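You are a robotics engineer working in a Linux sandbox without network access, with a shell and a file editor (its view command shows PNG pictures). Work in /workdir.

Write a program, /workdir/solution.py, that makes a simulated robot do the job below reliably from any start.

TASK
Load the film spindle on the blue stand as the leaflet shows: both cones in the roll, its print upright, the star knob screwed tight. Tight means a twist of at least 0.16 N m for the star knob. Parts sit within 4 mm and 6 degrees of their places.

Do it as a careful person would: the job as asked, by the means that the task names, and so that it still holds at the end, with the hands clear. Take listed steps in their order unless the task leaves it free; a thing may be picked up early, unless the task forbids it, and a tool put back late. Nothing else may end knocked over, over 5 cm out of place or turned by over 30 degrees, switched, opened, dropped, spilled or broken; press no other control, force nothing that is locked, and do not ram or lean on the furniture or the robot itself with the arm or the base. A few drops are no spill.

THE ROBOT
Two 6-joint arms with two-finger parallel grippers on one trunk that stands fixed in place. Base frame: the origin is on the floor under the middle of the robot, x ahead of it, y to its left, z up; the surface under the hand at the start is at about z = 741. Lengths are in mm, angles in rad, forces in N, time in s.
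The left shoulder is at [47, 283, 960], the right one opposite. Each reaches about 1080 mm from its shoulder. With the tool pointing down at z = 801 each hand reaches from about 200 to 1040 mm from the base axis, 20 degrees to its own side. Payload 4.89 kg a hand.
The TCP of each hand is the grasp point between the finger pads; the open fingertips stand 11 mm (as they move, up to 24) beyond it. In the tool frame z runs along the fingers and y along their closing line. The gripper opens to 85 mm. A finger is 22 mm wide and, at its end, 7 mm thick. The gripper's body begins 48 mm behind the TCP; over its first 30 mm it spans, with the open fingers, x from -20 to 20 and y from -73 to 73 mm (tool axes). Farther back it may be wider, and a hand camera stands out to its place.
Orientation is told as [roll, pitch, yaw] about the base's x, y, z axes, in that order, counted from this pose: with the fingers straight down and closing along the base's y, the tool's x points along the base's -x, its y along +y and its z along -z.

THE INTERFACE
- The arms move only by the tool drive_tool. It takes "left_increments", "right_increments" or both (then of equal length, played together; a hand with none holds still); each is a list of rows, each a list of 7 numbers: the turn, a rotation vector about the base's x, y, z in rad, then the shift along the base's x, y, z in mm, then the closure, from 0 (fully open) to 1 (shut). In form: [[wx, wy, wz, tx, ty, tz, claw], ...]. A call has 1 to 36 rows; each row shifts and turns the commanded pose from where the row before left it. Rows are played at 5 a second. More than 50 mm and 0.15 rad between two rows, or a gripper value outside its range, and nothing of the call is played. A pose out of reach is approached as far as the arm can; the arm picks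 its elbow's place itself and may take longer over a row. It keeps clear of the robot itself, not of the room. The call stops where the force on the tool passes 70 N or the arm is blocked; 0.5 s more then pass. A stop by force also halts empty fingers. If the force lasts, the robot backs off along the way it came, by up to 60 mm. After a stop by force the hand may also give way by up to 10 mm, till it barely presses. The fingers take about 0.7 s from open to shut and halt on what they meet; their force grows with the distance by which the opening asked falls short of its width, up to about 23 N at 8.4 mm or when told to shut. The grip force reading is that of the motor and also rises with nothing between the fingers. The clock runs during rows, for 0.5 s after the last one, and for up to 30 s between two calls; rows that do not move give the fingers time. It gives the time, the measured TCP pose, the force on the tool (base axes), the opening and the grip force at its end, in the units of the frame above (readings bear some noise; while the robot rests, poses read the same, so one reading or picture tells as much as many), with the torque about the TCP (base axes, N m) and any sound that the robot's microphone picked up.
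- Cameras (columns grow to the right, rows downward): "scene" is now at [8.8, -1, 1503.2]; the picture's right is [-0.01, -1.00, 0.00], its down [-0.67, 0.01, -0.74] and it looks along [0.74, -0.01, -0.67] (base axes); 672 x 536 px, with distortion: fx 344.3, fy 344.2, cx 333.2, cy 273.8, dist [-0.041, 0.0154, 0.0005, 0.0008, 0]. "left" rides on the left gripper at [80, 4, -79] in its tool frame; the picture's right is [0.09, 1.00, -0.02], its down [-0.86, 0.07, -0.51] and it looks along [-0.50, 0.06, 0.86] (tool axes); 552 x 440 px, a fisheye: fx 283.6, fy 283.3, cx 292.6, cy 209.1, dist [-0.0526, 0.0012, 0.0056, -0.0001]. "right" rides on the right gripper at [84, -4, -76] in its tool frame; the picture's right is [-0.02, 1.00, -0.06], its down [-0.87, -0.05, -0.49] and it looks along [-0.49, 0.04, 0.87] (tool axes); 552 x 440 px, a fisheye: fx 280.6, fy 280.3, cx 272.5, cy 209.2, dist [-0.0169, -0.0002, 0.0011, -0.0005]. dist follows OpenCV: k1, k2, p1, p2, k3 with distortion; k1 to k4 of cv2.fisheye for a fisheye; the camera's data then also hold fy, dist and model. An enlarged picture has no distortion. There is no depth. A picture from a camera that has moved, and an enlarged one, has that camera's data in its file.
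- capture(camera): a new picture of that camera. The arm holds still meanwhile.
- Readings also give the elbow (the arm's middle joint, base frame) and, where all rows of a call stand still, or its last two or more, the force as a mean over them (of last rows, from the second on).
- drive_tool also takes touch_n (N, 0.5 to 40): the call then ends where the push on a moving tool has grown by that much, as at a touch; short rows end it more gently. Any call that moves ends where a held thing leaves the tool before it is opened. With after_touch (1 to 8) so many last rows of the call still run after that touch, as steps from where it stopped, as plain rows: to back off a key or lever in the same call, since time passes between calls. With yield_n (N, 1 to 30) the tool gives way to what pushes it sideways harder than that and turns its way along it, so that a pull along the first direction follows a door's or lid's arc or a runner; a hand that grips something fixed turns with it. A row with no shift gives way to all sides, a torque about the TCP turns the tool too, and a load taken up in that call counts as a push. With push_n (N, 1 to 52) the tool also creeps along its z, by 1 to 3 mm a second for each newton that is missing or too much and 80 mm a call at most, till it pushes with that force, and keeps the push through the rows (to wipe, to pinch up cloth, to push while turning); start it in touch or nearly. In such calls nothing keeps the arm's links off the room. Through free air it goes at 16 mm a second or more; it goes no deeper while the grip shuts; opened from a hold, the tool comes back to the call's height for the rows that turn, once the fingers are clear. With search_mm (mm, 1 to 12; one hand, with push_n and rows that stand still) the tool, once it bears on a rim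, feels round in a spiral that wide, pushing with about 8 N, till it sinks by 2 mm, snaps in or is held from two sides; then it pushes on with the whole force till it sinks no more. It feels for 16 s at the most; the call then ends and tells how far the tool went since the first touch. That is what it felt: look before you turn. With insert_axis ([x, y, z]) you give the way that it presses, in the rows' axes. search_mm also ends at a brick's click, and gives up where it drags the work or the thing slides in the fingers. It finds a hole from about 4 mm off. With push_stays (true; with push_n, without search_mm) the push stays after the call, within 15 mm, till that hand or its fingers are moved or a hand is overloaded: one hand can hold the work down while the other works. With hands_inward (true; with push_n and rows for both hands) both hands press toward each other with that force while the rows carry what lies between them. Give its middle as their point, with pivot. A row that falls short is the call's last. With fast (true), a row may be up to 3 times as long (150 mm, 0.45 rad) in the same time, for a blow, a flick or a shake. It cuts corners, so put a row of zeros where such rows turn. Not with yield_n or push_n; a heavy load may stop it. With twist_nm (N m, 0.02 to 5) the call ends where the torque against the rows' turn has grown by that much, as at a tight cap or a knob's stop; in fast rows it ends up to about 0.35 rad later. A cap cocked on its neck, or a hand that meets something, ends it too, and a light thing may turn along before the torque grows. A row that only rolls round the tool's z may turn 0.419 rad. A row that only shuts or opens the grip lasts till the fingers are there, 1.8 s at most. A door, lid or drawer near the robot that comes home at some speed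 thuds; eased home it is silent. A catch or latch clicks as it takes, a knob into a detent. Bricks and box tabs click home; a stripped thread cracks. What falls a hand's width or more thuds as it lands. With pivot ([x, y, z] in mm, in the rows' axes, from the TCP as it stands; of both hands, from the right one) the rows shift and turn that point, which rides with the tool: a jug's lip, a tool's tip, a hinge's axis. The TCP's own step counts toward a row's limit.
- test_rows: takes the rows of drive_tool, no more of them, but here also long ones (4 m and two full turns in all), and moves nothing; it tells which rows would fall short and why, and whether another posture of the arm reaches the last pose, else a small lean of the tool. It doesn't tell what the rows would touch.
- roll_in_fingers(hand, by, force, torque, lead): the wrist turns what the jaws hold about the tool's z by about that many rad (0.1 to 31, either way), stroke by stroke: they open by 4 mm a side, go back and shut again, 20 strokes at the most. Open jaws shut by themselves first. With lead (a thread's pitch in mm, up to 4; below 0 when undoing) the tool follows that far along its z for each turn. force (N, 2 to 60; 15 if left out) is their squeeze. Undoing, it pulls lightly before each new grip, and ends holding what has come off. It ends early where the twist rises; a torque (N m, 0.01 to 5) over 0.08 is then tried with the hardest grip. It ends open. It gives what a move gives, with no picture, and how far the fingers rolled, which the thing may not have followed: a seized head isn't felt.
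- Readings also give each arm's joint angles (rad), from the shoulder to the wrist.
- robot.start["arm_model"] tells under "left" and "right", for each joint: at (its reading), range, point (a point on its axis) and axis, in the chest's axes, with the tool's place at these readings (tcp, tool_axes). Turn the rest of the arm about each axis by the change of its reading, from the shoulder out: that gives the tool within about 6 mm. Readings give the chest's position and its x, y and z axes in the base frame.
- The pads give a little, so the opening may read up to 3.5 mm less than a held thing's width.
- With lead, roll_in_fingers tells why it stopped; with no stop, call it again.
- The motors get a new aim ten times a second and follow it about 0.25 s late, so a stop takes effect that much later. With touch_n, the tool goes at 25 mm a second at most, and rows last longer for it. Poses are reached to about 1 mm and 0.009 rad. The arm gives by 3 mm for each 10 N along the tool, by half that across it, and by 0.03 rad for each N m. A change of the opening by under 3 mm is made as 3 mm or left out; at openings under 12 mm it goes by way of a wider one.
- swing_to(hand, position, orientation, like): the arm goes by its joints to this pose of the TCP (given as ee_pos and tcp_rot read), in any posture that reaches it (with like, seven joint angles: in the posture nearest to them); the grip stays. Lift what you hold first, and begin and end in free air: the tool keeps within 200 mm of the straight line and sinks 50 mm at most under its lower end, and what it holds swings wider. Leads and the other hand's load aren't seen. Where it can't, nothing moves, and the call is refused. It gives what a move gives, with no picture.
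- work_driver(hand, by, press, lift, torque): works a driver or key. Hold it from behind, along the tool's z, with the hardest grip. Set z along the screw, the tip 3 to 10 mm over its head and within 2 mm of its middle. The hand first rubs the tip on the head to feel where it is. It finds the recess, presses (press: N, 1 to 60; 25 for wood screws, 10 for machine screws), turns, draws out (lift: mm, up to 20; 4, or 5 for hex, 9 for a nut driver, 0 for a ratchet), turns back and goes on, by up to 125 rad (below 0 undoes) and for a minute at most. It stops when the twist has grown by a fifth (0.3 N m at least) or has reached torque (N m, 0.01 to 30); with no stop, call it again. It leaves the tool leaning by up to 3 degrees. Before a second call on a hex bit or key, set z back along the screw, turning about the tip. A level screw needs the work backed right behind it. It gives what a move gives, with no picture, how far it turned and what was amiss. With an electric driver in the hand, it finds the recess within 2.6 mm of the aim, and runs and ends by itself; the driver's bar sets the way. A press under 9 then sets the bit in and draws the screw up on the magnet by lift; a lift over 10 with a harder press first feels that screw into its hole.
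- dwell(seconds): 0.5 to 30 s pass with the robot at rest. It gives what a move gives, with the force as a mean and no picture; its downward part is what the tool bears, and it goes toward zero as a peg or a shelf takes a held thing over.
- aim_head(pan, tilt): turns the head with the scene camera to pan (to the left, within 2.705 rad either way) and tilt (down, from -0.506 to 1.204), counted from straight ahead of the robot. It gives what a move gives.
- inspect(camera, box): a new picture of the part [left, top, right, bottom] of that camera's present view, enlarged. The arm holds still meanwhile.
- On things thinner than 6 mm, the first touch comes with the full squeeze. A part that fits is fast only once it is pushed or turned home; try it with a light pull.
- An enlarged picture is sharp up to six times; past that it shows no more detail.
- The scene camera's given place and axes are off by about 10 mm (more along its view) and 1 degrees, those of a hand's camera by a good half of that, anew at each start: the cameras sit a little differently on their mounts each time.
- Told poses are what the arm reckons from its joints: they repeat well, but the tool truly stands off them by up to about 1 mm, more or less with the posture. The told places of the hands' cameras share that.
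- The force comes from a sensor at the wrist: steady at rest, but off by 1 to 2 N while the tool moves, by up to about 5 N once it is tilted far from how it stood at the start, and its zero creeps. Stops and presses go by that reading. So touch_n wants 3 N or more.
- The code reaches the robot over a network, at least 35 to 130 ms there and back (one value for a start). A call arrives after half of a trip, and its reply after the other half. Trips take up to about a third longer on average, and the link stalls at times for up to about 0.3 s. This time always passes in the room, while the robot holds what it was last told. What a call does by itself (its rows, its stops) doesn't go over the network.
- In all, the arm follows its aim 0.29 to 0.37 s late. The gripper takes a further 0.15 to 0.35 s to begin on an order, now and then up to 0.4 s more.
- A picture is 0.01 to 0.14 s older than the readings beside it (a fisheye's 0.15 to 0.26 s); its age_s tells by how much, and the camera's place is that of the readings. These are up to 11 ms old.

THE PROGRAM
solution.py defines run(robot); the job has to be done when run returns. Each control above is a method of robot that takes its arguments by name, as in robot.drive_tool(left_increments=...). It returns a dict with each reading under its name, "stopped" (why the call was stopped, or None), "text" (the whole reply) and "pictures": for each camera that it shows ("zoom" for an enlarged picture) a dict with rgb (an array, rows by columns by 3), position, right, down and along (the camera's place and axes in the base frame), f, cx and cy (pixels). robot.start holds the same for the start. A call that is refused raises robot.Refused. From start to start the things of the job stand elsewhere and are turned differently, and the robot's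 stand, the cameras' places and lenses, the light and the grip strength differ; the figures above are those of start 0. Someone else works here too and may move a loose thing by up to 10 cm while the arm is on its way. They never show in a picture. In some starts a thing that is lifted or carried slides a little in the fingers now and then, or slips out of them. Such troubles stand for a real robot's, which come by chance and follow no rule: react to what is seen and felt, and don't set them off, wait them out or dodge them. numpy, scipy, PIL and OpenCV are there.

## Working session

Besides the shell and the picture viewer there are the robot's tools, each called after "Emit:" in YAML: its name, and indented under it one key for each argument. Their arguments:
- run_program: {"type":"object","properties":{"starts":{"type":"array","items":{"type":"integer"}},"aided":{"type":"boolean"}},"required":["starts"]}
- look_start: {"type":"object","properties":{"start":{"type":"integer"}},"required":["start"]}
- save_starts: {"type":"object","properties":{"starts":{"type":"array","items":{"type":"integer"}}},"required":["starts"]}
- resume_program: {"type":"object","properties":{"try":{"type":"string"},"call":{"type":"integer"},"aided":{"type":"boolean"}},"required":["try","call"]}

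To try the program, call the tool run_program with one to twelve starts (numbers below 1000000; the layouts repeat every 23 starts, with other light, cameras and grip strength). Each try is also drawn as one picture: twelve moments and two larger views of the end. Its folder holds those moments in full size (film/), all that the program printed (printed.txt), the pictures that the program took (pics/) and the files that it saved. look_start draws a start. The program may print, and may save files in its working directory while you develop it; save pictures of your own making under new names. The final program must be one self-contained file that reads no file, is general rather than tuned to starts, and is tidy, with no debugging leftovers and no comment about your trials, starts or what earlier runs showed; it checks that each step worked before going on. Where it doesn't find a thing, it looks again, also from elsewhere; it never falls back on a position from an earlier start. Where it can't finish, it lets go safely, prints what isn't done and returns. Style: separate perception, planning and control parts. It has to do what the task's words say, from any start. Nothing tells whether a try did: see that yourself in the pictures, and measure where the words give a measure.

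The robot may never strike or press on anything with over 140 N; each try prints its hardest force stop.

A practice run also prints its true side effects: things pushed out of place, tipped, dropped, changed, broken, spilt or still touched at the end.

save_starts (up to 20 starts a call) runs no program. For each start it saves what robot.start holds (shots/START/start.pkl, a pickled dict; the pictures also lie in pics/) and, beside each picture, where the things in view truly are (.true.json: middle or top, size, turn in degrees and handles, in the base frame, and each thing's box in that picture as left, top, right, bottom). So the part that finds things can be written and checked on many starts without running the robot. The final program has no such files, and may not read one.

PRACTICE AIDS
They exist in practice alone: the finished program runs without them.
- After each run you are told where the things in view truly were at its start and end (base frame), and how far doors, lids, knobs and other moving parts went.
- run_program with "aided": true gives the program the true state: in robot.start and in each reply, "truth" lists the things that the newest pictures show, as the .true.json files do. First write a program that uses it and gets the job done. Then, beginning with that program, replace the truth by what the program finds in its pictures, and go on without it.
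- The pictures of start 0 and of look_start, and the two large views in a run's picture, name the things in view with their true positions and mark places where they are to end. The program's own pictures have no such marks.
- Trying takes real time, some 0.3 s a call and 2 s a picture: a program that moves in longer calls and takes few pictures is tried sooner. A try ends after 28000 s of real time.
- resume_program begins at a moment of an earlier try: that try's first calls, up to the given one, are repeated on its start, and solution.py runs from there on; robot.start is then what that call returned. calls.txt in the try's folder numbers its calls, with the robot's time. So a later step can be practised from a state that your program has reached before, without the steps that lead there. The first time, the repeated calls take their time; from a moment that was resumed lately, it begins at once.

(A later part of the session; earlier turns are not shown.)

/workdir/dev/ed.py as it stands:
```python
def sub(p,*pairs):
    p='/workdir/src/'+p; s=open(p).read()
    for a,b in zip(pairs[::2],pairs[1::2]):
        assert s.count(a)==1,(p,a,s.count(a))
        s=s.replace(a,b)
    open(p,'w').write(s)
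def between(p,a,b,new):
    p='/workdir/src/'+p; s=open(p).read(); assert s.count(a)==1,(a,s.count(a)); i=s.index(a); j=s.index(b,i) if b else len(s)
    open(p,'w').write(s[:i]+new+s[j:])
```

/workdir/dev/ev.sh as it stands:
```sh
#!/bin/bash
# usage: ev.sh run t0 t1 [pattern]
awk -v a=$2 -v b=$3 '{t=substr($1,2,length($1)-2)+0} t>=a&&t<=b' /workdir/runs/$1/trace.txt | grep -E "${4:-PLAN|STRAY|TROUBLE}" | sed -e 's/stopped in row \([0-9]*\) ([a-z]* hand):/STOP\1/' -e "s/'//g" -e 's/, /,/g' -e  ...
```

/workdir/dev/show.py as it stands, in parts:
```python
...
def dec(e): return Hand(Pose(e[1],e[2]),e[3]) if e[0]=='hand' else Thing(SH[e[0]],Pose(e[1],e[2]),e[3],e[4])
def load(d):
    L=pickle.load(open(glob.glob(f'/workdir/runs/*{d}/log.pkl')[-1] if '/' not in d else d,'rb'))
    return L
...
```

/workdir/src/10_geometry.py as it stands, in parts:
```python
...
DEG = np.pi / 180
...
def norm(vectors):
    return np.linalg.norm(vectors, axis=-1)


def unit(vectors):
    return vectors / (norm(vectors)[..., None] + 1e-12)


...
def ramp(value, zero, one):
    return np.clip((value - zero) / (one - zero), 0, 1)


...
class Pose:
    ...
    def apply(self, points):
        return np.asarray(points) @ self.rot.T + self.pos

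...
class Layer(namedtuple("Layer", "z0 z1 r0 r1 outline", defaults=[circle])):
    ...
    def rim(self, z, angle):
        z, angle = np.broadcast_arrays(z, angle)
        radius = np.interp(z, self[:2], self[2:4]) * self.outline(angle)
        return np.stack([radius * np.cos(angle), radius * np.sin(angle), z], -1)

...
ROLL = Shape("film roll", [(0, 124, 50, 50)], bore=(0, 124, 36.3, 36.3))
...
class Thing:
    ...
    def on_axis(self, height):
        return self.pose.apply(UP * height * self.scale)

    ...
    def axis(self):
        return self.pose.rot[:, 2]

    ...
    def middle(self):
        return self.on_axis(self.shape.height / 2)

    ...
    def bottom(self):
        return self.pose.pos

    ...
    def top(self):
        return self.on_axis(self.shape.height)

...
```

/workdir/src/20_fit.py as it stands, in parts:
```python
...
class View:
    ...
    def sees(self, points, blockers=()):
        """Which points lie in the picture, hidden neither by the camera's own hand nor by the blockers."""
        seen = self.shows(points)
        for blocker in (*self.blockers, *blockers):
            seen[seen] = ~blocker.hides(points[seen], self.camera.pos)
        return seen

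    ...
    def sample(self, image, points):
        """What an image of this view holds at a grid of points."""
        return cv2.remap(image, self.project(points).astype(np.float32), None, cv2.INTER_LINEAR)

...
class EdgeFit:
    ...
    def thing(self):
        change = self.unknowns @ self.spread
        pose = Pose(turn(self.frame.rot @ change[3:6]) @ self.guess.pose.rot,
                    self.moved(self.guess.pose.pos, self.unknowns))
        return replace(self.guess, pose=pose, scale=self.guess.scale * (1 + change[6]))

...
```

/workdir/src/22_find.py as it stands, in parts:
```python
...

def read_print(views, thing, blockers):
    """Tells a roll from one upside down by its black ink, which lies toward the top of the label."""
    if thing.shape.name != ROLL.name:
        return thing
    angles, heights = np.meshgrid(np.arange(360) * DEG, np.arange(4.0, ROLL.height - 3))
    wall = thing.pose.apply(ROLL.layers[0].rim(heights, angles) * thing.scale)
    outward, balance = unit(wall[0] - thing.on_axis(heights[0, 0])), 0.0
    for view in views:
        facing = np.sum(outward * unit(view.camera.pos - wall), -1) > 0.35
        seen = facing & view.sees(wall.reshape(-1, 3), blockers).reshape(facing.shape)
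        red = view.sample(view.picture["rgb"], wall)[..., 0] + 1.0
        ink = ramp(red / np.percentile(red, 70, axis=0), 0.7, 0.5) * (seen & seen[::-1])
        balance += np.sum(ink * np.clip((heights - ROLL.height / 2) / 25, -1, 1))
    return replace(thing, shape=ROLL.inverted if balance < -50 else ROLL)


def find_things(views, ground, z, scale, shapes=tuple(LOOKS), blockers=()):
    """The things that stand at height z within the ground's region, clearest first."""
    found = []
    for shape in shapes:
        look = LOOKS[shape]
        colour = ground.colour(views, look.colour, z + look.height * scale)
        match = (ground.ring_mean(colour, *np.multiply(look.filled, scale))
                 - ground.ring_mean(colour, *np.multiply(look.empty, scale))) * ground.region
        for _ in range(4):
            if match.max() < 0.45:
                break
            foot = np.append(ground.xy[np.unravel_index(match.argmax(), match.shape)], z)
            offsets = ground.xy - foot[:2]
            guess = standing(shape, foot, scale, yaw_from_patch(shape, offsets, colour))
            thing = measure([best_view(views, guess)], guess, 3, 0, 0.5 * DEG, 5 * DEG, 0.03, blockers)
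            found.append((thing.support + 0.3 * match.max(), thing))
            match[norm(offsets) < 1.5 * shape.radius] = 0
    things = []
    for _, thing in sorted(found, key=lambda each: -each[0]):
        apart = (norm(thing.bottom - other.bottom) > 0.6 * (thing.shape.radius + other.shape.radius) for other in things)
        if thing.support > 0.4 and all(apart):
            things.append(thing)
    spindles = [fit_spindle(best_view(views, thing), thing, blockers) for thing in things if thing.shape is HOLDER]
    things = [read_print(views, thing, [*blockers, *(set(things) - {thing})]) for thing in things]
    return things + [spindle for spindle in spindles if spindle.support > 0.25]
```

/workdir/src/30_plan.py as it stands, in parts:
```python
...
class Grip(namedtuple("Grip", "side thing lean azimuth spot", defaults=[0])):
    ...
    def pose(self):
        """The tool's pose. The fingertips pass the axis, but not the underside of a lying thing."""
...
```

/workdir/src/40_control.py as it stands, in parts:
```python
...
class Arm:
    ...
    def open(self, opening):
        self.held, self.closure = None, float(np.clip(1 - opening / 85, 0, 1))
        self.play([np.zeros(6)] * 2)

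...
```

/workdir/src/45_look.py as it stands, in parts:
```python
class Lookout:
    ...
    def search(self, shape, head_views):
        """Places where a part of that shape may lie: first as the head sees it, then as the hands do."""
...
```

```bash
cd /workdir/dev && cat > e_.py <<'EOF'
from ed import *
between('22_find.py','def read_print(','def find_things','''def read_print(views, thing, blockers):
    """Tells a roll from one upside down: the label's black sign and the eye mark lie toward its top."""
    if thing.shape.name != ROLL.name:
        return thing
    angles, heights = np.meshgrid(np.arange(360) * DEG, np.arange(0.5, ROLL.height))
    wall = thing.pose.apply(ROLL.layers[0].rim(heights, angles) * thing.scale)
    outward, balance = unit(wall[0] - thing.on_axis(heights[0, 0])), 0.0
    for view in views:
        facing = np.sum(outward * unit(view.camera.pos - wall), -1) > 0.27
        seen = facing & view.sees(wall.reshape(-1, 3), blockers).reshape(facing.shape)
        red = view.sample(view.picture["rgb"], wall)[..., 0] + 1.0
        ink = ramp(red / cv2.morphologyEx(red, cv2.MORPH_CLOSE, np.ones((1, 21))), 0.8, 0.5) * seen
        for way in (1, -1):
            sign, mark = (ink * seen[::-1])[::way][76:99], cv2.blur(ink, (9, 4))[::way][115:122]
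            balance += way * (sign.sum() + 100 * mark.max())
    return replace(thing, shape=ROLL.inverted if balance < -30 * thing.axis[2] else ROLL)


''')
EOF
python3 e_.py; cd ..; dev/ev.sh 026_start10 1380 1530; echo; dev/ev.sh 026_start15 800 1420 | cut -c1-190;  S=384 python3 dev/show.py 026_start10 144 147 026_start15 92 114 127
```

```text
[1383] PLAN fitting 133 roll sup 0.62 at [923.9 4.8 730.9] slope 0.1>72 -> 0.8 left roll lean 42 az -15 spot 1 to roll at [808.8 125.8 787. ] slope 0.0>0 az -15
[1410] TROUBLE ---- STARTED ON OK roll
[1424] TROUBLE FORCED DROP
[1448] STRAY [139,140] [801. -16.4 779.9] roll sup 0.84 at [835.5 -58.7 779.2] slope 89.7>133 
[1448] PLAN fitting 140 roll sup 0.84 at [835.5 -58.7 779.2] slope 89.7>133 -> 4.2 right roll lean 42 az 103 spot 1 to roll at [808.8 125.8 787. ] slope 0.0>0 az 45
[1475] TROUBLE the roll does not show in the fingers
[1475] PLAN detour 144 roll sup 0.94 at [808.8 124.5 960.8] slope 0.6>96 -> 1.2 right roll lean 42 az 45 spot 1 to roll at [680. 14. 730.9] slope 0.0>0 az 30
[1482] TROUBLE the roll does not show in the fingers
[1508] STRAY [150,151] [678. 8.6 790.3] roll sup 0.70 at [678.4 9.1 729.8] slope 0.9>16 
[1508] PLAN fitting 151 roll sup 0.70 at [678.4 9.1 729.8] slope 0.9>16 -> 0.8 left roll lean 42 az -15 spot 0 to roll at [808.8 125.8 787. ] slope 0.0>0 az -15
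[1529] TROUBLE the roll slipped out of the fingers

[857] TROUBLE the knob does not go on
[857] PLAN detour 89 knob sup 0.82 at [737. -12.1 955.6] slope 0.8>-158 yaw -90.6 -> 0.5 right knob lean 42 az 45 spot 0 to knob at [788. -160. 733.2] slope 0.0>0 yaw 0.0 az 30
[865] TROUBLE the knob does not show in the fingers
[892] STRAY [95,96] [976.5 -27.2 743.3] knob sup 0.70 at [949. -24.2 752. ] slope 87.1>39 yaw -66.1 | err [-0.1 0.2 0.5] tilt 88 dyaw -17.1
[892] PLAN fitting 96 knob sup 0.70 at [949. -24.2 752. ] slope 87.1>39 yaw -66.1 None
[892] PLAN detour 96 knob sup 0.70 at [949. -24.2 752. ] slope 87.1>39 yaw -66.1 -> 11.0 right knob~ lean 66 az -141 spot 0 to knob~ at [633.1 -151.5 756. ] slope 105.0>-60 yaw 60.0 az -60
[947] STRAY [100,101] [637.9 -159.5 752.2] knob sup 0.84 at [643.7 -169. 752. ] slope 87.6>120 yaw 15.1 | err [0.6 -0.3 0.4] tilt 88 dyaw -17.9
[947] PLAN fitting 101 knob sup 0.84 at [643.7 -169. 752. ] slope 87.6>120 yaw 15.1 -> 2.3 right knob lean 42 az 120 spot 0 to knob at [739.1 -9.9 928.1] slope 0.0>0 yaw 22.5 az 45
[1050] TROUBLE the knob does not go on
[1050] PLAN detour 114 knob sup 0.65 at [737.4 -11.9 948.7] slope 0.1>-177 yaw -58.3 -> 0.5 right knob lean 42 az 45 spot 0 to knob at [668. -190. 733.2] slope 0.0>0 yaw 0.0 az 30
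[1058] TROUBLE the knob slipped out of the fingers
[1081] STRAY [117,118] [817.8 -153.2 743.3] knob sup 0.76 at [794.5 -157.7 752.5] slope 87.5>21 yaw 66.7
[1081] PLAN fitting 118 knob sup 0.76 at [794.5 -157.7 752.5] slope 87.5>21 yaw 66.7 None
[1081] PLAN detour 118 knob sup 0.76 at [794.5 -157.7 752.5] slope 87.5>21 yaw 66.7 -> 7.6 right knob lean 90 az 21 spot 0 to knob at [642.9 71.5 750.8] slope 75.0>120 yaw -0.0 az 105
[1136] STRAY [122,123] [637.9 79.8 751.6] knob~ sup 0.82 at [633.2 87.7 753. ] slope 90.0>-62 yaw -152.5
[1136] PLAN fitting 123 knob~ sup 0.82 at [633.2 87.7 753. ] slope 90.0>-62 yaw -152.5 -> 2.0 right knob lean 42 az 118 spot 0 to knob at [739.1 -9.9 928.1] slope 0.0>0 yaw 22.5 az 45
[1161] TROUBLE the knob has swung in the fingers
[1161] PLAN detour 127 knob sup 0.77 at [746.4 -3.6 963.3] slope 45.6>-136 yaw 133.0 -> 0.5 right knob lean 42 az 45 spot 0 to knob at [668. -190. 733.2] slope 0.0>0 yaw 0.0 az 30
[1198] STRAY [131,132] [665.4 -191.8 748.1] knob sup 0.93 at [676.4 -185.4 752. ] slope 88.1>-151 yaw -136.5
[1198] PLAN fitting 132 knob sup 0.93 at [676.4 -185.4 752. ] slope 88.1>-151 yaw -136.5 -> 4.8 left knob lean 42 az -151 spot 0 to knob at [739.1 -9.9 928.1] slope 0.0>0 yaw 22.5 az -45
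[1251] TROUBLE ---- STARTED ON OK knob
[1267] TROUBLE FORCED DROP
[1293] STRAY [140,141] [856.1 126.6 743.3] knob sup 0.75 at [839.5 135.5 751.5] slope 86.8>-54 yaw 170.7
[1293] PLAN fitting 141 knob sup 0.75 at [839.5 135.5 751.5] slope 86.8>-54 yaw 170.7 None
[1293] PLAN detour 141 knob sup 0.75 at [839.5 135.5 751.5] slope 86.8>-54 yaw 170.7 -> 8.2 left knob lean 90 az -54 spot 0 to knob at [672.9 -181.5 749. ] slope 75.0>-120 yaw 0.0 az -120
[1344] STRAY [145,146] [667.6 -188.9 750.5] knob~ sup 0.84 at [663.3 -197.2 752.5] slope 89.1>58 yaw 134.5
[1344] PLAN fitting 146 knob~ sup 0.84 at [663.3 -197.2 752.5] slope 89.1>58 yaw 134.5 -> 5.1 right knob lean 42 az -122 spot 0 to knob at [739.1 -9.9 928.1] slope 0.0>0 yaw 22.5 az 0
```

View /workdir/my/m1.png

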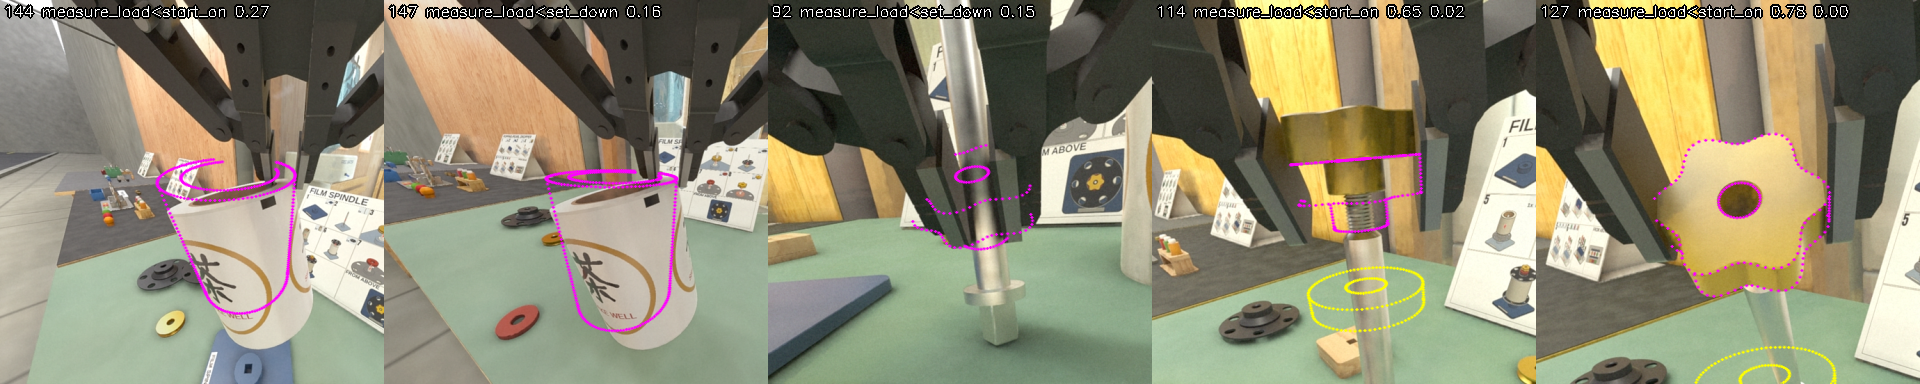

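```bash
cd /workdir; dev/ev.sh 026_start15 480 800 | cut -c1-170; dev/ev.sh 026_start15 760 800 . | awk '/fit/{k=$3 $4; if(k==p) next; p=k} {print}' | grep -v measure_axis | cut -c1-175 | head -24
```

```text
[524] STRAY [51,52] [731.4 203.3 739. ] spindle~ sup 0.61 at [729.8 302.3 739.9] slope 88.3>-89 yaw 127.1 | err [0. -0.7 0.8] tilt 92 dyaw 40.1
[524] PLAN fitting 52 spindle~ sup 0.61 at [729.8 302.3 739.9] slope 88.3>-89 yaw 127.1 -> 2.3 left spindle lean 42 az 91 spot 0 to spindle at [739.1 -9.9 741.9] slope 0.
[580] PLAN fitting 58 knob sup 0.91 at [598.7 -163. 733.2] slope 0.0>-15 yaw -26.4 -> 0.0 right knob lean 0 az 15 spot 0 to knob at [739.1 -9.9 928.1] slope 0.0>0 yaw 22.
[592] TROUBLE the knob is no longer where it was
[614] STRAY [63,64] [625.3 -213. 742.9] knob sup 0.97 at [624.6 -213.2 732.9] slope 0.4>-172 yaw 153.5 | err [0.5 -0.2 0. ] tilt 0 dyaw -0.5
[614] PLAN fitting 64 knob sup 0.97 at [624.6 -213.2 732.9] slope 0.4>-172 yaw 153.5 -> 0.0 right knob lean 0 az 15 spot 0 to knob at [739.1 -9.9 928.1] slope 0.0>0 yaw 2
[639] TROUBLE ---- STARTED ON OK knob
[655] TROUBLE FORCED DROP
[679] STRAY [69,70] [913.9 -119.9 743.3] knob~ sup 0.41 at [902.9 -129.1 747.9] slope 74.0>39 yaw 55.3 | err [10.4 -0.9 -1.3] tilt 88 dyaw 0.3
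[687] STRAY [69,70,71] [913.9 -119.9 743.3] knob sup 0.77 at [890.5 -124.3 752.1] slope 87.3>17 yaw -177.8 | err [0.2 0.7 0.6] tilt 88 dyaw 7.2
[687] PLAN fitting 71 knob sup 0.77 at [890.5 -124.3 752.1] slope 87.3>17 yaw -177.8 None
[687] PLAN detour 71 knob sup 0.77 at [890.5 -124.3 752.1] slope 87.3>17 yaw -177.8 -> 12.3 right knob lean 90 az 2 spot 0 to knob at [642.9 71.5 750.8] slope 75.0>120 ya
[743] STRAY [75,76] [639. 80.8 749.1] knob~ sup 0.89 at [629.7 86.8 752.1] slope 88.7>-59 yaw 76.2 | err [-0.1 -0.9 0.4] tilt 90 dyaw -13.8
[743] PLAN fitting 76 knob~ sup 0.89 at [629.7 86.8 752.1] slope 88.7>-59 yaw 76.2 -> 2.1 right knob lean 42 az 121 spot 0 to knob at [739.1 -9.9 928.1] slope 0.0>0 yaw 2
[761] mv take<fetch r 10 {touch_n: 4} p [625.8,94.3,758.9] r [-0.016,0.853,2.11] F [1.2,2.0,-2.5] Tz -0.28 w 63.2 
[763] mv take<fetch r 3 p [625.8,94.3,759.1] r [-0.016,0.853,2.11] F [1.1,2.5,-2.7] Tz -0.28 w 38.7 
[769] mv travel<start_on r 28 p [734.0,-15.0,987.3] r [-0.008,-0.728,0.791] F [-1.4,1.2,-1.7] Tz -0.2 w 38.7 
[769] fit 78 measure_load<start_on knob sup 0.74 at [738.9 -9.7 959.8] slope 0.3>-128 yaw -89.9 | err [-0.2 1.2 -0.1] tilt 0 dyaw 0.1 d [-0. 0.7 0.5]
[771] mv start_on<put_on r 3 p [733.8,-14.7,982.9] r [-0.012,-0.734,0.792] F [-2.5,0.8,10.4] Tz -0.18 w 38.7 
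[772] mv start_on<put_on r 3 p [733.7,-15.5,982.6] r [-0.009,-0.735,0.793] F [-1.8,1.9,21.1] Tz -0.19 w 38.7 
[773] mv start_on<put_on r 7 {touch_n: 3.5} p [734.7,-15.2,982.6] r [-0.005,-0.729,0.791] F [-0.7,0.5,0.8] Tz -0.13 w 38.7 STOP3 the 
[775] mv start_on<put_on r 3 p [733.5,-14.7,982.7] r [-0.012,-0.73,0.796] F [-0.9,3.0,10.6] Tz -0.19 w 38.7 
[776] mv start_on<put_on r 3 p [734.2,-15.5,982.7] r [-0.008,-0.729,0.789] F [-0.9,3.2,21.2] Tz -0.15 w 38.7 
[776] fit 79 measure_load<start_on knob sup 0.72 at [739.1 -10. 955.2] slope 0.2>-109 yaw -90.1 | err [0.1 1. 0.3] tilt 0 dyaw -0.1 d [0. 0.2 -0. ]
[778] mv start_on<put_on r 3 p [734.8,-15.1,982.6] r [-0.007,-0.728,0.789] F [-3.0,3.0,33.4] Tz -0.29 w 38.7 
[779] mv start_on<put_on r 3 p [733.2,-15.3,982.5] r [-0.014,-0.734,0.796] F [-2.2,3.2,44.9] Tz -0.2 w 38.7 
[780] mv start_on<put_on r 3 p [734.4,-15.3,982.5] r [-0.012,-0.735,0.794] F [-2.7,2.8,45.0] Tz -0.2 w 38.7 
[782] mv start_on<put_on r 7 {touch_n: 3.5} p [735.5,-15.2,980.4] r [-0.015,-0.737,0.798] F [-1.8,0.6,-2.0] Tz -0.2 w 38.5 STOP4 the 
[783] mv start_on<put_on r 3 p [734.0,-16.2,977.5] r [-0.005,-0.732,0.79] F [-1.0,1.4,-1.6] Tz -0.19 w 38.5 
[783] fit 80 measure_load<start_on knob sup 0.81 at [739.2 -10.7 955.1] slope 0.8>47 yaw -90.2 | err [0.3 1.4 0.2] tilt 0 dyaw -0.2 d [0.3 -0.1 5.1]
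[784] mv start_on<put_on r 3 p [733.8,-14.6,977.4] r [-0.012,-0.74,0.796] F [-2.0,-0.2,8.4] Tz -0.15 w 38.5 
[786] mv start_on<put_on r 3 p [735.0,-14.5,977.2] r [-0.007,-0.752,0.786] F [-3.1,0.0,18.7] Tz -0.23 w 38.5 
[787] mv start_on<put_on r 3 p [734.1,-14.7,977.2] r [-0.01,-0.758,0.787] F [-2.0,-0.1,17.8] Tz -0.19 w 38.5 
[788] mv start_on<put_on r 7 {touch_n: 3.5} p [734.6,-14.6,977.3] r [-0.007,-0.756,0.786] F [-0.9,0.7,0.4] Tz -0.2 w 38.5 STOP2 the 
[789] mv start_on<put_on r 3 p [734.6,-14.2,977.2] r [-0.007,-0.752,0.796] F [-0.1,1.6,11.1] Tz -0.2 w 38.5 
[791] mv start_on<put_on r 3 p [733.8,-14.8,977.2] r [-0.009,-0.758,0.791] F [-0.3,1.8,20.1] Tz -0.12 w 38.5 
[791] fit 81 measure_load<start_on knob sup 0.81 at [739.1 -9.8 955.7] slope 1.4>-162 yaw -90.6 | err [-0.1 0.1 0.8] tilt 0 dyaw -0.6 d [-0.3 -0.9 0.7]
[792] mv start_on<put_on r 3 p [734.0,-15.3,977.2] r [-0.004,-0.75,0.788] F [0.3,2.1,31.0] Tz -0.17 w 38.5 
```

```bash
cd /workdir/dev; cat > tru.py <<'EOF'
from show import *
L=load(sys.argv[1]); last=None
for i,l in enumerate(L):
    if not float(sys.argv[3])<=l['t']<=float(sys.argv[4]): continue
    for t in l['truth'] or []:
        if t['name'].endswith(sys.argv[2]):
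            k=np.append(t['centre'],t['tilt'])
            if last is None or norm(k-last)>0.9: print(i,round(l['t']),l['tag'][:12],k.astype(int),t['size'] if last is None else '',end=' | ')
            last=k
print()
EOF
python3 tru.py 026_start15 spindle 540 1300; python3 tru.py 026_start10 spindle 300 1500;  python3 tru.py 026_start13 spindle 380 1500; cd ..; dev/ev.sh 026_start15 630 642 . | cut -c1-170
```

```text
53 543 measure_loos [731 203 742  92] [24.0, 24.0, 201.0] | 54 558 measure_load [739 -11 877   1]  | 55 560 measure_load [740 -10 867   1]  | 56 575 measure_fitt [739 -10 842   0]  | 67 664 table_views< [ 799 -152  748   88]  | 73 731 table_views< [690 -12 753  91]  | 78 769 measure_load [739 -11 864   0]  | 79 776 measure_load [739 -11 859   0]  | 80 783 measure_load [739 -12 859   0]  | 81 791 measure_load [739 -11 859   0]  | 84 812 measure_load [740 -11 859   0]  | 86 827 measure_load [739 -11 859   0]  | 87 835 measure_load [739 -12 859   0]  | 88 842 measure_load [740 -11 859   0]  | 89 850 measure_load [741 -10 859   1]  | 90 865 measure_load [ 802 -153  833    7]  | 93 878 table_views< [875 -85 748  88]  | 98 935 table_views< [ 692 -252  748   88]  | 
36 317 measure_loos [863 -53 741  92] [24.0, 24.0, 203.0] | 37 350 table_views< [651  43 741  92]  | 42 397 measure_load [811 126 879   0]  | 43 399 measure_load [809 127 868   1]  | 44 400 measure_load [808 126 868   2]  | 45 414 measure_load [809 126 869   3]  | 46 429 measure_load [810 126 869   4]  | 47 444 measure_load [810 127 868   3]  | 48 459 measure_load [808 127 868   3]  | 49 491 table_views< [907 166 746  95]  | 54 565 table_views< [652  44 741  92]  | 59 612 measure_load [809 125 877   0]  | 60 629 measure_fitt [809 126 843   0]  | 82 849 table_views< [ 760 -260  747   88]  | 87 887 measure_load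 [ 720 -223  741   92]  | 109 1138 table_views< [ 719 -223  741   92]  | 125 1287 measure_load [ 388 -378    1   92]  | 
43 385 measure_loos [773 -91 748  92] [25.0, 25.0, 205.0] | 44 398 measure_load [707  67 888   1]  | 45 400 measure_load [707  67 878   1]  | 46 414 measure_load [706  66 878   1]  | 47 429 measure_load [706  68 878   2]  | 48 447 measure_fitt [707  67 851   0]  | 55 513 table_views< [708  67 851   0]  | 
[631] mv take<fetch r 3 p [623.0,-213.1,759.0] r [-0.003,0.0,0.26] F [-0.5,0.1,0.4] Tz 0.0 w 39.3 
[636] mv travel<start_on r 19 p [738.6,-10.2,986.2] r [0.002,0.002,0.26] F [-0.9,0.4,0.2] Tz -0.01 w 39.3 
[636] fit 66 measure_load<start_on knob sup 0.86 at [739.9 -9.6 958.9] slope 0.6>-108 yaw 153.3 | err [-0.2 0.3 -0.9] tilt 0 dyaw -0.7 d [0.4 0.2 -1.4]
[636] fit 66 measure_load<start_on knob sup 0.86 at [740. -9.6 958.8] slope 0.7>-117 yaw 153.3 | err [-0. 0.3 -1.1] tilt 0 dyaw -0.7 d [0.6 0.3 -1.5]
[636] fit 66 measure_axis<start_on red disc sup 0.11 at [737.8 -9.8 920.5] slope 0.0>-140 | err [137.8 -174.8 188.1] tilt 0 d [-1.3 0. -0.3]
[637] mv start_on<put_on r 3 p [737.5,-10.4,975.6] r [-0.008,0.003,0.26] F [0.3,0.6,-0.2] Tz 0.0 w 39.3 
[639] mv start_on<put_on r 7 {touch_n: 3.5} p [737.7,-10.1,964.7] r [-0.008,0.003,0.26] F [-0.3,0.4,-2.4] Tz 0.0 w 39.3 
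[639] TROUBLE ---- STARTED ON OK knob
[641] mv put_on r 7 p [737.8,-10.2,995.7] r [-0.008,0.003,0.26] F [-1.0,1.0,-2.8] Tz -0.01 w 39.3 
```

```bash
cd /workdir/dev; cat > ins.py <<'EOF'
import sys,re,glob
for f in sorted(glob.glob(f'/workdir/runs/{sys.argv[1]}*/trace.txt')):
    out=[];cur='';best=None;foot='';ax=''
    for l in open(f):
        if 'mv take<fetch' in l and cur: out.append(cur); cur=''
        m=re.search(r'fit (\d+) measure_load<start_on spindle sup ([\d.]+).*?slope ([\d.]+).*?(?:err \[(.*?)\] tilt (\d+) dyaw (\S+))? d \[',l)
        if m and (best is None or best[1]!=m[1] or float(m[2])>float(best[2])+0.05): best=m
        m=re.search(r'foot (\S+)',l)
        if m: foot=m[1]
        m=re.search(r"mv start_on<put_on . (\d+) \{'touch_n",l)
        if m and best and float(re.search(r' w ([\d.]+)',l)[1])<15:
            stop='stopped' in l
            if foot:
                dy='' if not best[6] else f"{(float(best[6])+(0 if foot=='unclear' else float(foot))+45)%90-45:.0f}"
                cur+=f" ({dy}{'?' if foot=='unclear' else ''})"; foot=''
            cur+='x' if stop else 'IN'
    print(f.split('/')[-2],' |'.join(out+[cur]))
EOF
python3 ins.py '02[456]'
```

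```text
024_start1  ()IN |
024_start5  ()xx ()IN
025_start11  (-1?)xx (0)xx (-0)IN |
025_start6  (-1)IN |
025_start7 IN | (-0)IN |
025_start9  (-0)IN |
026_start10  (0)IN | (0)IN | (-1)xx (0)xx (1)xx (0)xx (-0)IN | (-0)IN |
026_start12  (-1)IN | ()IN |
026_start13  (0)IN | (0)IN | (0)IN | (-0)xx (-0)xx (-1)IN |
026_start15  (0)xIN | (-1?)IN | (1)xx (-0)IN | (-0)IN |
026_start17  (-0)IN | (-0)IN | (3)IN | (-1)IN |
026_start29  (-0)IN | (-1)IN | (0)IN | (-1)IN |
```

```bash
cd /workdir; dev/ev.sh 026_start10 396 432 . | awk '/fit/{k=$3 $4; if(k==p) next; p=k} {print}' | cut -c1-165 | sed 's/<start_on//;s/start_on<put_on//'; S=384 python3 dev/show.py 026_start10 42 44 45 026_start13 45 46
```

```text
[397] mv travel l 34 p [792.5,116.4,879.9] r [0.0,-0.736,0.481] F [1.1,0.1,-3.0] Tz 0.06 w 12.8 
[397] fit 42 measure_load spindle sup 0.74 at [812.3 126.9 775.5] slope 0.9>-143 yaw -130.7 | err [0.1 -0. -1.7] tilt 0 dyaw 9.3 d [2.4 1. -0.6]
[397] foot unclear
[397] fit 42 measure_axis stand sup 0.59 at [809.2 126.3 731.3] slope 0.4>-128 yaw -39.0 | err [0.1 0.2 -0.6] tilt 0 dyaw 0.0 d [0.1 0.6 -0.1]
[399] mv  l 3 p [790.6,116.5,869.2] r [0.007,-0.724,0.508] F [1.0,-0.1,-3.1] Tz 0.09 w 12.8 
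[399] fit 43 measure_load spindle sup 0.81 at [809.7 127.8 764.5] slope 0.5>-101 yaw -130.7 | err [0.5 -0.1 -1.6] tilt 1 dyaw 7.3 d [0.9 0.3 -0. ]
[399] foot -5
[399] fit 43 measure_axis stand sup 0.65 at [809.3 126.5 731.4] slope 0.4>-131 yaw -39.0 | err [0.2 0.4 -0.5] tilt 0 dyaw 0.0 d [0.2 0.8 0. ]
[400] mv  l 3 p [791.4,113.5,869.0] r [-0.005,-0.716,0.635] F [1.2,-0.4,-3.2] Tz 0.13 w 12.8 
[400] fit 44 measure_load spindle sup 0.83 at [809. 125.7 763.8] slope 0.2>87 yaw -41.6 | err [1.1 0.1 -2.3] tilt 2 dyaw -0.6 d [0.2 -0. -0.3]
[400] foot 0
[400] fit 44 measure_axis stand sup 0.62 at [809.3 126.3 731.3] slope 0.4>-127 yaw -38.9 | err [0.2 0.2 -0.5] tilt 0 dyaw 0.1 d [0.2 0.6 -0.1]
[402] mv  l 3 p [792.2,112.6,870.3] r [0.003,-0.719,0.674] F [1.1,-0.4,-3.7] Tz 0.11 w 12.8 
[405] mv  l 15 {touch_n: 3.5} p [792.8,112.7,860.6] r [0.003,-0.722,0.674] F [1.4,0.0,-0.8] Tz 0.11 w 12.8 STOP13 the 
[411] mv  l 26 p [791.9,112.8,861.1] r [-0.002,-0.717,0.688] F [0.9,-0.4,-3.4] Tz 0.1 w 12.8 
[413] mv  l 6 {touch_n: 3.5} p [792.2,112.9,860.6] r [-0.002,-0.719,0.688] F [1.3,-0.2,-0.9] Tz 0.1 w 12.8 STOP4 the 
[414] mv  l 3 p [792.5,113.1,870.0] r [-0.002,-0.717,0.679] F [1.0,-0.4,-3.8] Tz 0.11 w 12.8 
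[414] fit 45 measure_load spindle sup 0.85 at [807.2 124.7 764.8] slope 1.5>38 yaw -39.9 | err [0.4 0.3 -2.4] tilt 3 dyaw -0.9 d [-2.3 -1.7 -0. ]
[414] foot 1
[414] fit 45 measure_axis stand sup 0.64 at [810.1 126.6 730.9] slope 0.3>-109 yaw -38.8 | err [1. 0.5 -0.9] tilt 0 dyaw 0.2 d [1. 0.9 -0.4]
[416] mv  l 3 p [792.7,113.1,869.5] r [0.002,-0.743,0.676] F [0.8,-0.4,-4.0] Tz 0.07 w 12.8 
[417] mv  l 3 p [793.6,113.1,868.9] r [0.002,-0.743,0.676] F [0.8,-0.6,-4.2] Tz 0.1 w 12.8 
[420] mv  l 15 {touch_n: 3.5} p [793.8,112.7,860.3] r [0.0,-0.745,0.676] F [1.1,-0.2,-1.0] Tz 0.09 w 12.8 STOP12 the 
[426] mv  l 26 p [793.4,113.0,860.3] r [-0.004,-0.743,0.677] F [0.9,-0.4,-3.6] Tz 0.1 w 12.8 
[428] mv  l 7 {touch_n: 3.5} p [793.0,112.8,860.1] r [-0.004,-0.745,0.677] F [1.2,-0.4,-1.8] Tz 0.12 w 12.8 STOP4 the 
[429] mv  l 3 p [793.2,113.2,869.5] r [-0.004,-0.744,0.677] F [1.1,-0.2,-4.4] Tz 0.09 w 12.8 
[429] fit 46 measure_load spindle sup 0.83 at [807.4 124.7 764.9] slope 1.9>28 yaw -40.4 | err [0.3 0.3 -2.3] tilt 4 dyaw -1.4 d [-2.9 -1.7 0.1]
[429] foot 2
[429] fit 46 measure_axis stand sup 0.56 at [809.7 126.3 730.9] slope 0.3>-106 yaw -38.8 | err [0.7 0.3 -0.9] tilt 0 dyaw 0.2 d [0.6 0.6 -0.4]
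[430] mv  l 3 p [793.2,113.6,868.5] r [-0.004,-0.778,0.67] F [1.1,-0.1,-3.5] Tz 0.09 w 12.8 
[432] mv  l 3 p [793.1,112.6,867.9] r [-0.004,-0.777,0.67] F [0.5,0.2,-3.8] Tz 0.04 w 12.8 
```

View /workdir/my/m1.png

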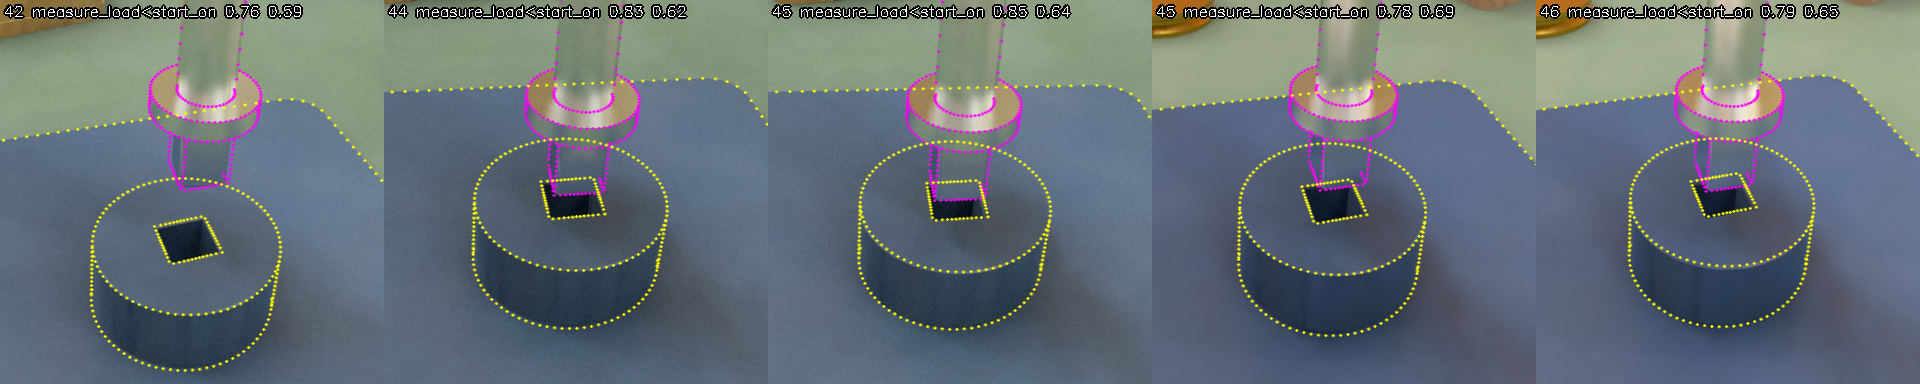

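```bash
cd /workdir/dev; cat > t26.py <<'EOF'
from show import *
for d in sorted(glob.glob('/workdir/runs/02[56]_start*')):
    L=load(d+'/log.pkl'); E=[]; sz={}
    for i,l in enumerate(L):
        for t in l['truth'] or []: sz.setdefault(t['name'].split()[-1],t['size'])
        F=[f for f in l['fits'] if f['fit'][0]=='spindle']; S=[f for f in l['fits'] if f['fit'][0]=='stand']; T={t['name'].split()[-1]:t for t in l['truth'] or []}
        if l['tag']=='measure_load<start_on' and F and S and 'spindle' in T and 'stand' in T:
            t=dec(max(F,key=lambda f:f['fit'][4])['fit']); s=dec(S[0]['fit']); v=view(l)
            if t.support>0.5: E.append((l['cam'][0],t.bottom[2]-(T['spindle']['centre'][2]-T['spindle']['size'][2]/2),s.middle[2]-T['stand']['centre'][2],norm(t.bottom-v.camera.pos))); sc=t.scale
    print(d[-11:],f"scale {sc:.3f} spindle {sz['spindle'][2]/207:.3f} roll {sz['roll'][2]/124:.3f} stand {sz['stand'][0]/152:.3f}",*[f"{c}: n{sum(e[0]==c for e in E)} dz {np.mean([e[1] for e in E if e[0]==c]):.1f}±{np.std([e[1] for e in E if e[0]==c]):.1f} stand {np.mean([e[2] for e in E if e[0]==c]):.1f}" for c in sorted({e[0] for e in E})],round(np.mean([e[3] for e in E])))
EOF
python3 t26.py
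```

```text
025_start11 scale 1.032 spindle 1.029 roll 1.032 stand 1.033 l: n3 dz -1.6±0.3 stand 0.5 166
/025_start6 scale 0.988 spindle 1.000 roll 1.000 stand 1.000 l: n1 dz 0.6±0.0 stand -0.5 194
/025_start7 scale 0.994 spindle 1.000 roll 0.992 stand 1.000 r: n2 dz -1.1±0.2 stand -1.0 174
/025_start9 scale 1.000 spindle 0.995 roll 0.992 stand 1.000 l: n2 dz -1.5±0.2 stand -0.8 172
026_start10 scale 0.984 spindle 0.981 roll 0.976 stand 0.980 l: n10 dz -2.1±0.6 stand -0.5 r: n2 dz -1.5±0.3 stand -0.9 174
026_start12 scale 0.996 spindle 1.005 roll 1.000 stand 1.007 r: n2 dz -0.6±0.3 stand -0.2 170
026_start13 scale 0.993 spindle 0.990 roll 0.992 stand 0.993 l: n6 dz -2.4±0.7 stand -0.5 r: n4 dz -1.0±0.3 stand 0.1 162
026_start15 scale 0.967 spindle 0.971 roll 0.968 stand 0.974 l: n9 dz -0.6±0.2 stand 0.2 169
026_start17 scale 1.007 spindle 1.010 roll 1.008 stand 1.013 l: n2 dz -0.2±0.2 stand -1.0 r: n7 dz -1.4±0.4 stand -1.0 167
026_start29 scale 0.992 spindle 1.000 roll 1.000 stand 1.000 l: n8 dz -0.3±0.4 stand 0.3 164
```

```bash
cd /workdir; for s in 17 15; do dev/ev.sh 026_start$s 0 9999 | grep -B3 -m1 "no arm" | cut -c1-150; done; cd dev; python3 tru.py 026_start17 spindle 400 1500; cd ..; for s in 12 13 29; do echo == $s; dev/ev.sh 026_start$s 0 9999 "PLAN.*(knob|plate).*->|STARTED ON OK (star|side)|longer" | sed -e 's/sup [0-9.]* //g;s/yaw [-0-9.]* //g;s/ spot [0-9] to.*slope/ to/;s/TROUBLE ---- STARTED ON//' | cut -c1-125; done
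```

```text
[640] STRAY [71,72] [827.8 -259.8 743.5] knob~ sup 0.86 at [824. -259.2 732.5] slope 0.4>-175 yaw -53.3 | err [-0.1 0.8 -0.9] tilt 180 dyaw -0.3
[640] PLAN fitting 72 knob~ sup 0.86 at [824. -259.2 732.5] slope 0.4>-175 yaw -53.3 None
[640] PLAN detour 72 knob~ sup 0.86 at [824. -259.2 732.5] slope 0.4>-175 yaw -53.3 None
[640] TROUBLE no arm can bring the knob to the stand
[1491] STRAY [161,162,163] [897.7 -163. 743.3] knob sup 0.78 at [873.7 -164.6 751.6] slope 86.6>-2 yaw -76.1
[1491] PLAN fitting 163 knob sup 0.78 at [873.7 -164.6 751.6] slope 86.6>-2 yaw -76.1 None
[1491] PLAN detour 163 knob sup 0.78 at [873.7 -164.6 751.6] slope 86.6>-2 yaw -76.1 None
[1491] TROUBLE no arm can bring the knob to the stand
52 487 table_views< [ 831 -310  743   92] [25.0, 25.0, 209.0] | 57 531 measure_load [783 -19 883   0]  | 58 534 measure_load [781 -19 872   1]  | 59 552 measure_fitt [780 -20 847   0]  | 
== 12
[182] TROUBLE the roll is no longer where it was
[506] PLAN fitting 59 knob at [587.6 31. 748.7] slope 0.0>122 -> 0.4 left knob lean 20 az -15 to 0.0>0 az -15
[534]  OK knob
[568] PLAN detour 66 knob~ at [848.9 450.5 747.9] slope 1.2>-84 -> 11.2 left knob~ lean 42 az -30 to 105.0>-90 az -90
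[620] PLAN fitting 71 knob at [680.4 105. 748.4] slope 1.3>-176 -> 0.4 left knob lean 20 az -15 to 0.0>0 az -15
[646]  OK knob
[688] PLAN detour 78 knob at [922.9 -248.7 760.1] slope 68.4>5 -> 7.1 right knob lean 90 az 5 to 75.0>120 az 120
[699] TROUBLE the knob is no longer where it was
[759] PLAN detour 87 knob at [936.2 209.3 754. ] slope 39.1>-4 -> 9.0 left knob lean 66 az -19 to 75.0>90 az 75
[812] PLAN fitting 92 knob at [689.2 95.3 754.2] slope 38.5>-43 -> 0.6 left knob lean 20 az -43 to 0.0>0 az -30
[837]  OK knob
[872] PLAN detour 98 knob~ at [661.2 190.4 748.2] slope 1.2>-147 -> 6.4 right knob~ lean 42 az 30 to 105.0>-90 az -90
[934] PLAN fitting 103 knob at [803.3 -355. 748.7] slope 0.2>177 -> 0.4 right knob lean 20 az 0 to 0.0>0 az 15
[960]  OK knob
[983] PLAN fitting 107 plate at [669.2 -96.7 748.7] slope 0.2>76 -> 0.4 right plate lean 20 az 15 to 0.0>0 az 15
[1007]  OK plate
[1044] PLAN fitting 114 plate at [771.6 -284.8 748.6] slope 0.2>-89 -> 0.5 right plate lean 20 az 0 to 0.0>0 az 15
[1085] PLAN fitting 119 plate at [769.3 -263.4 748.8] slope 0.2>-105 -> 0.7 right plate lean 20 az -30 to 0.0>0 az 15
[1113]  OK plate
[1148] PLAN fitting 125 plate at [827.3 -148.1 748.9] slope 0.1>-32 -> 0.4 right plate lean 20 az 15 to 0.0>0 az 15
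[1175]  OK plate
== 13
[463] PLAN fitting 52 knob at [566.1 -312.5 738.3] slope 0.1>72 -> 0.1 right knob lean 0 az 0 to 0.0>0 az 15
[490]  OK knob
[528] PLAN fitting 58 knob at [799.3 -106.5 744.1] slope 38.9>-58 -> 2.0 right knob lean 42 az -28 to 0.0>0 az 0
[552]  OK knob
[586] PLAN detour 64 knob~ at [682.4 -118.7 738.1] slope 1.3>67 -> 9.2 right knob~ lean 42 az 0 to 105.0>-60 az -60
[644] PLAN fitting 69 knob at [703.3 -176.8 744.1] slope 38.8>-32 -> 0.7 right knob lean 0 az -32 to 0.0>0 az 0
[669]  OK knob
[705] PLAN fitting 75 knob at [812.8 -223.5 738.5] slope 1.4>137 -> 0.1 right knob lean 0 az 0 to 0.0>0 az 15
[731]  OK knob
[754] PLAN fitting 79 plate at [690.1 -347.1 739.2] slope 0.1>-34 -> 0.1 right plate lean 0 az 0 to 0.0>0 az 15
[780]  OK plate
[816] PLAN fitting 86 plate at [842.5 -272.7 738.2] slope 0.3>48 -> 0.1 right plate lean 0 az 15 to 0.0>0 az 15
[843]  OK plate
[879] PLAN fitting 92 plate at [592.4 -160.2 738.5] slope 0.3>29 -> 0.1 right plate lean 0 az 15 to 0.0>0 az 15
[906]  OK plate
[941] TROUBLE the roll is no longer where it was
== 29
[589] PLAN fitting 59 knob at [617.1 -196.6 740.9] slope 0.0>-146 -> 0.0 right knob lean 0 az 15 to 0.0>0 az 15
[616]  OK knob
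[654] PLAN fitting 66 knob at [697.2 -249.1 747.1] slope 38.6>-71 -> 1.1 right knob lean 0 az -71 to 0.0>0 az -15
[681]  OK knob
[716] PLAN detour 72 knob~ at [667.7 -194.2 744.9] slope 11.2>159 -> 10.6 right knob~ lean 42 az 9 to 105.0>-60 az -60
[777] PLAN fitting 77 knob at [603.4 -8.7 740.8] slope 0.0>-128 -> 0.1 right knob lean 0 az 15 to 0.0>0 az 15
[802]  OK knob
[837] PLAN detour 83 knob~ at [812.1 -184.9 740.7] slope 0.8>-72 -> 9.2 right knob~ lean 42 az -15 to 105.0>-60 az -60
[895] PLAN fitting 88 knob at [606.6 -9.2 746.5] slope 38.4>-33 -> 1.8 right knob lean 20 az -3 to 0.0>0 az 15
[926]  OK knob
[949] PLAN fitting 92 plate at [690.5 -398.8 740.9] slope 0.1>157 -> 0.1 right plate lean 0 az 0 to 0.0>0 az 15
[977]  OK plate
[1013] PLAN fitting 99 plate at [725.8 -181.8 741. ] slope 1.0>24 -> 0.1 right plate lean 0 az 15 to 0.0>0 az 15
[1041]  OK plate
[1076] PLAN detour 105 plate~ at [633.2 -197. 740.6] slope 0.4>21 -> 6.2 right plate~ lean 20 az 0 to 105.0>-90 az -90
[1137] PLAN fitting 110 plate at [713.2 -433. 741.1] slope 0.3>1 -> 0.1 right plate lean 0 az 0 to 0.0>0 az 15
[1165]  OK plate
```

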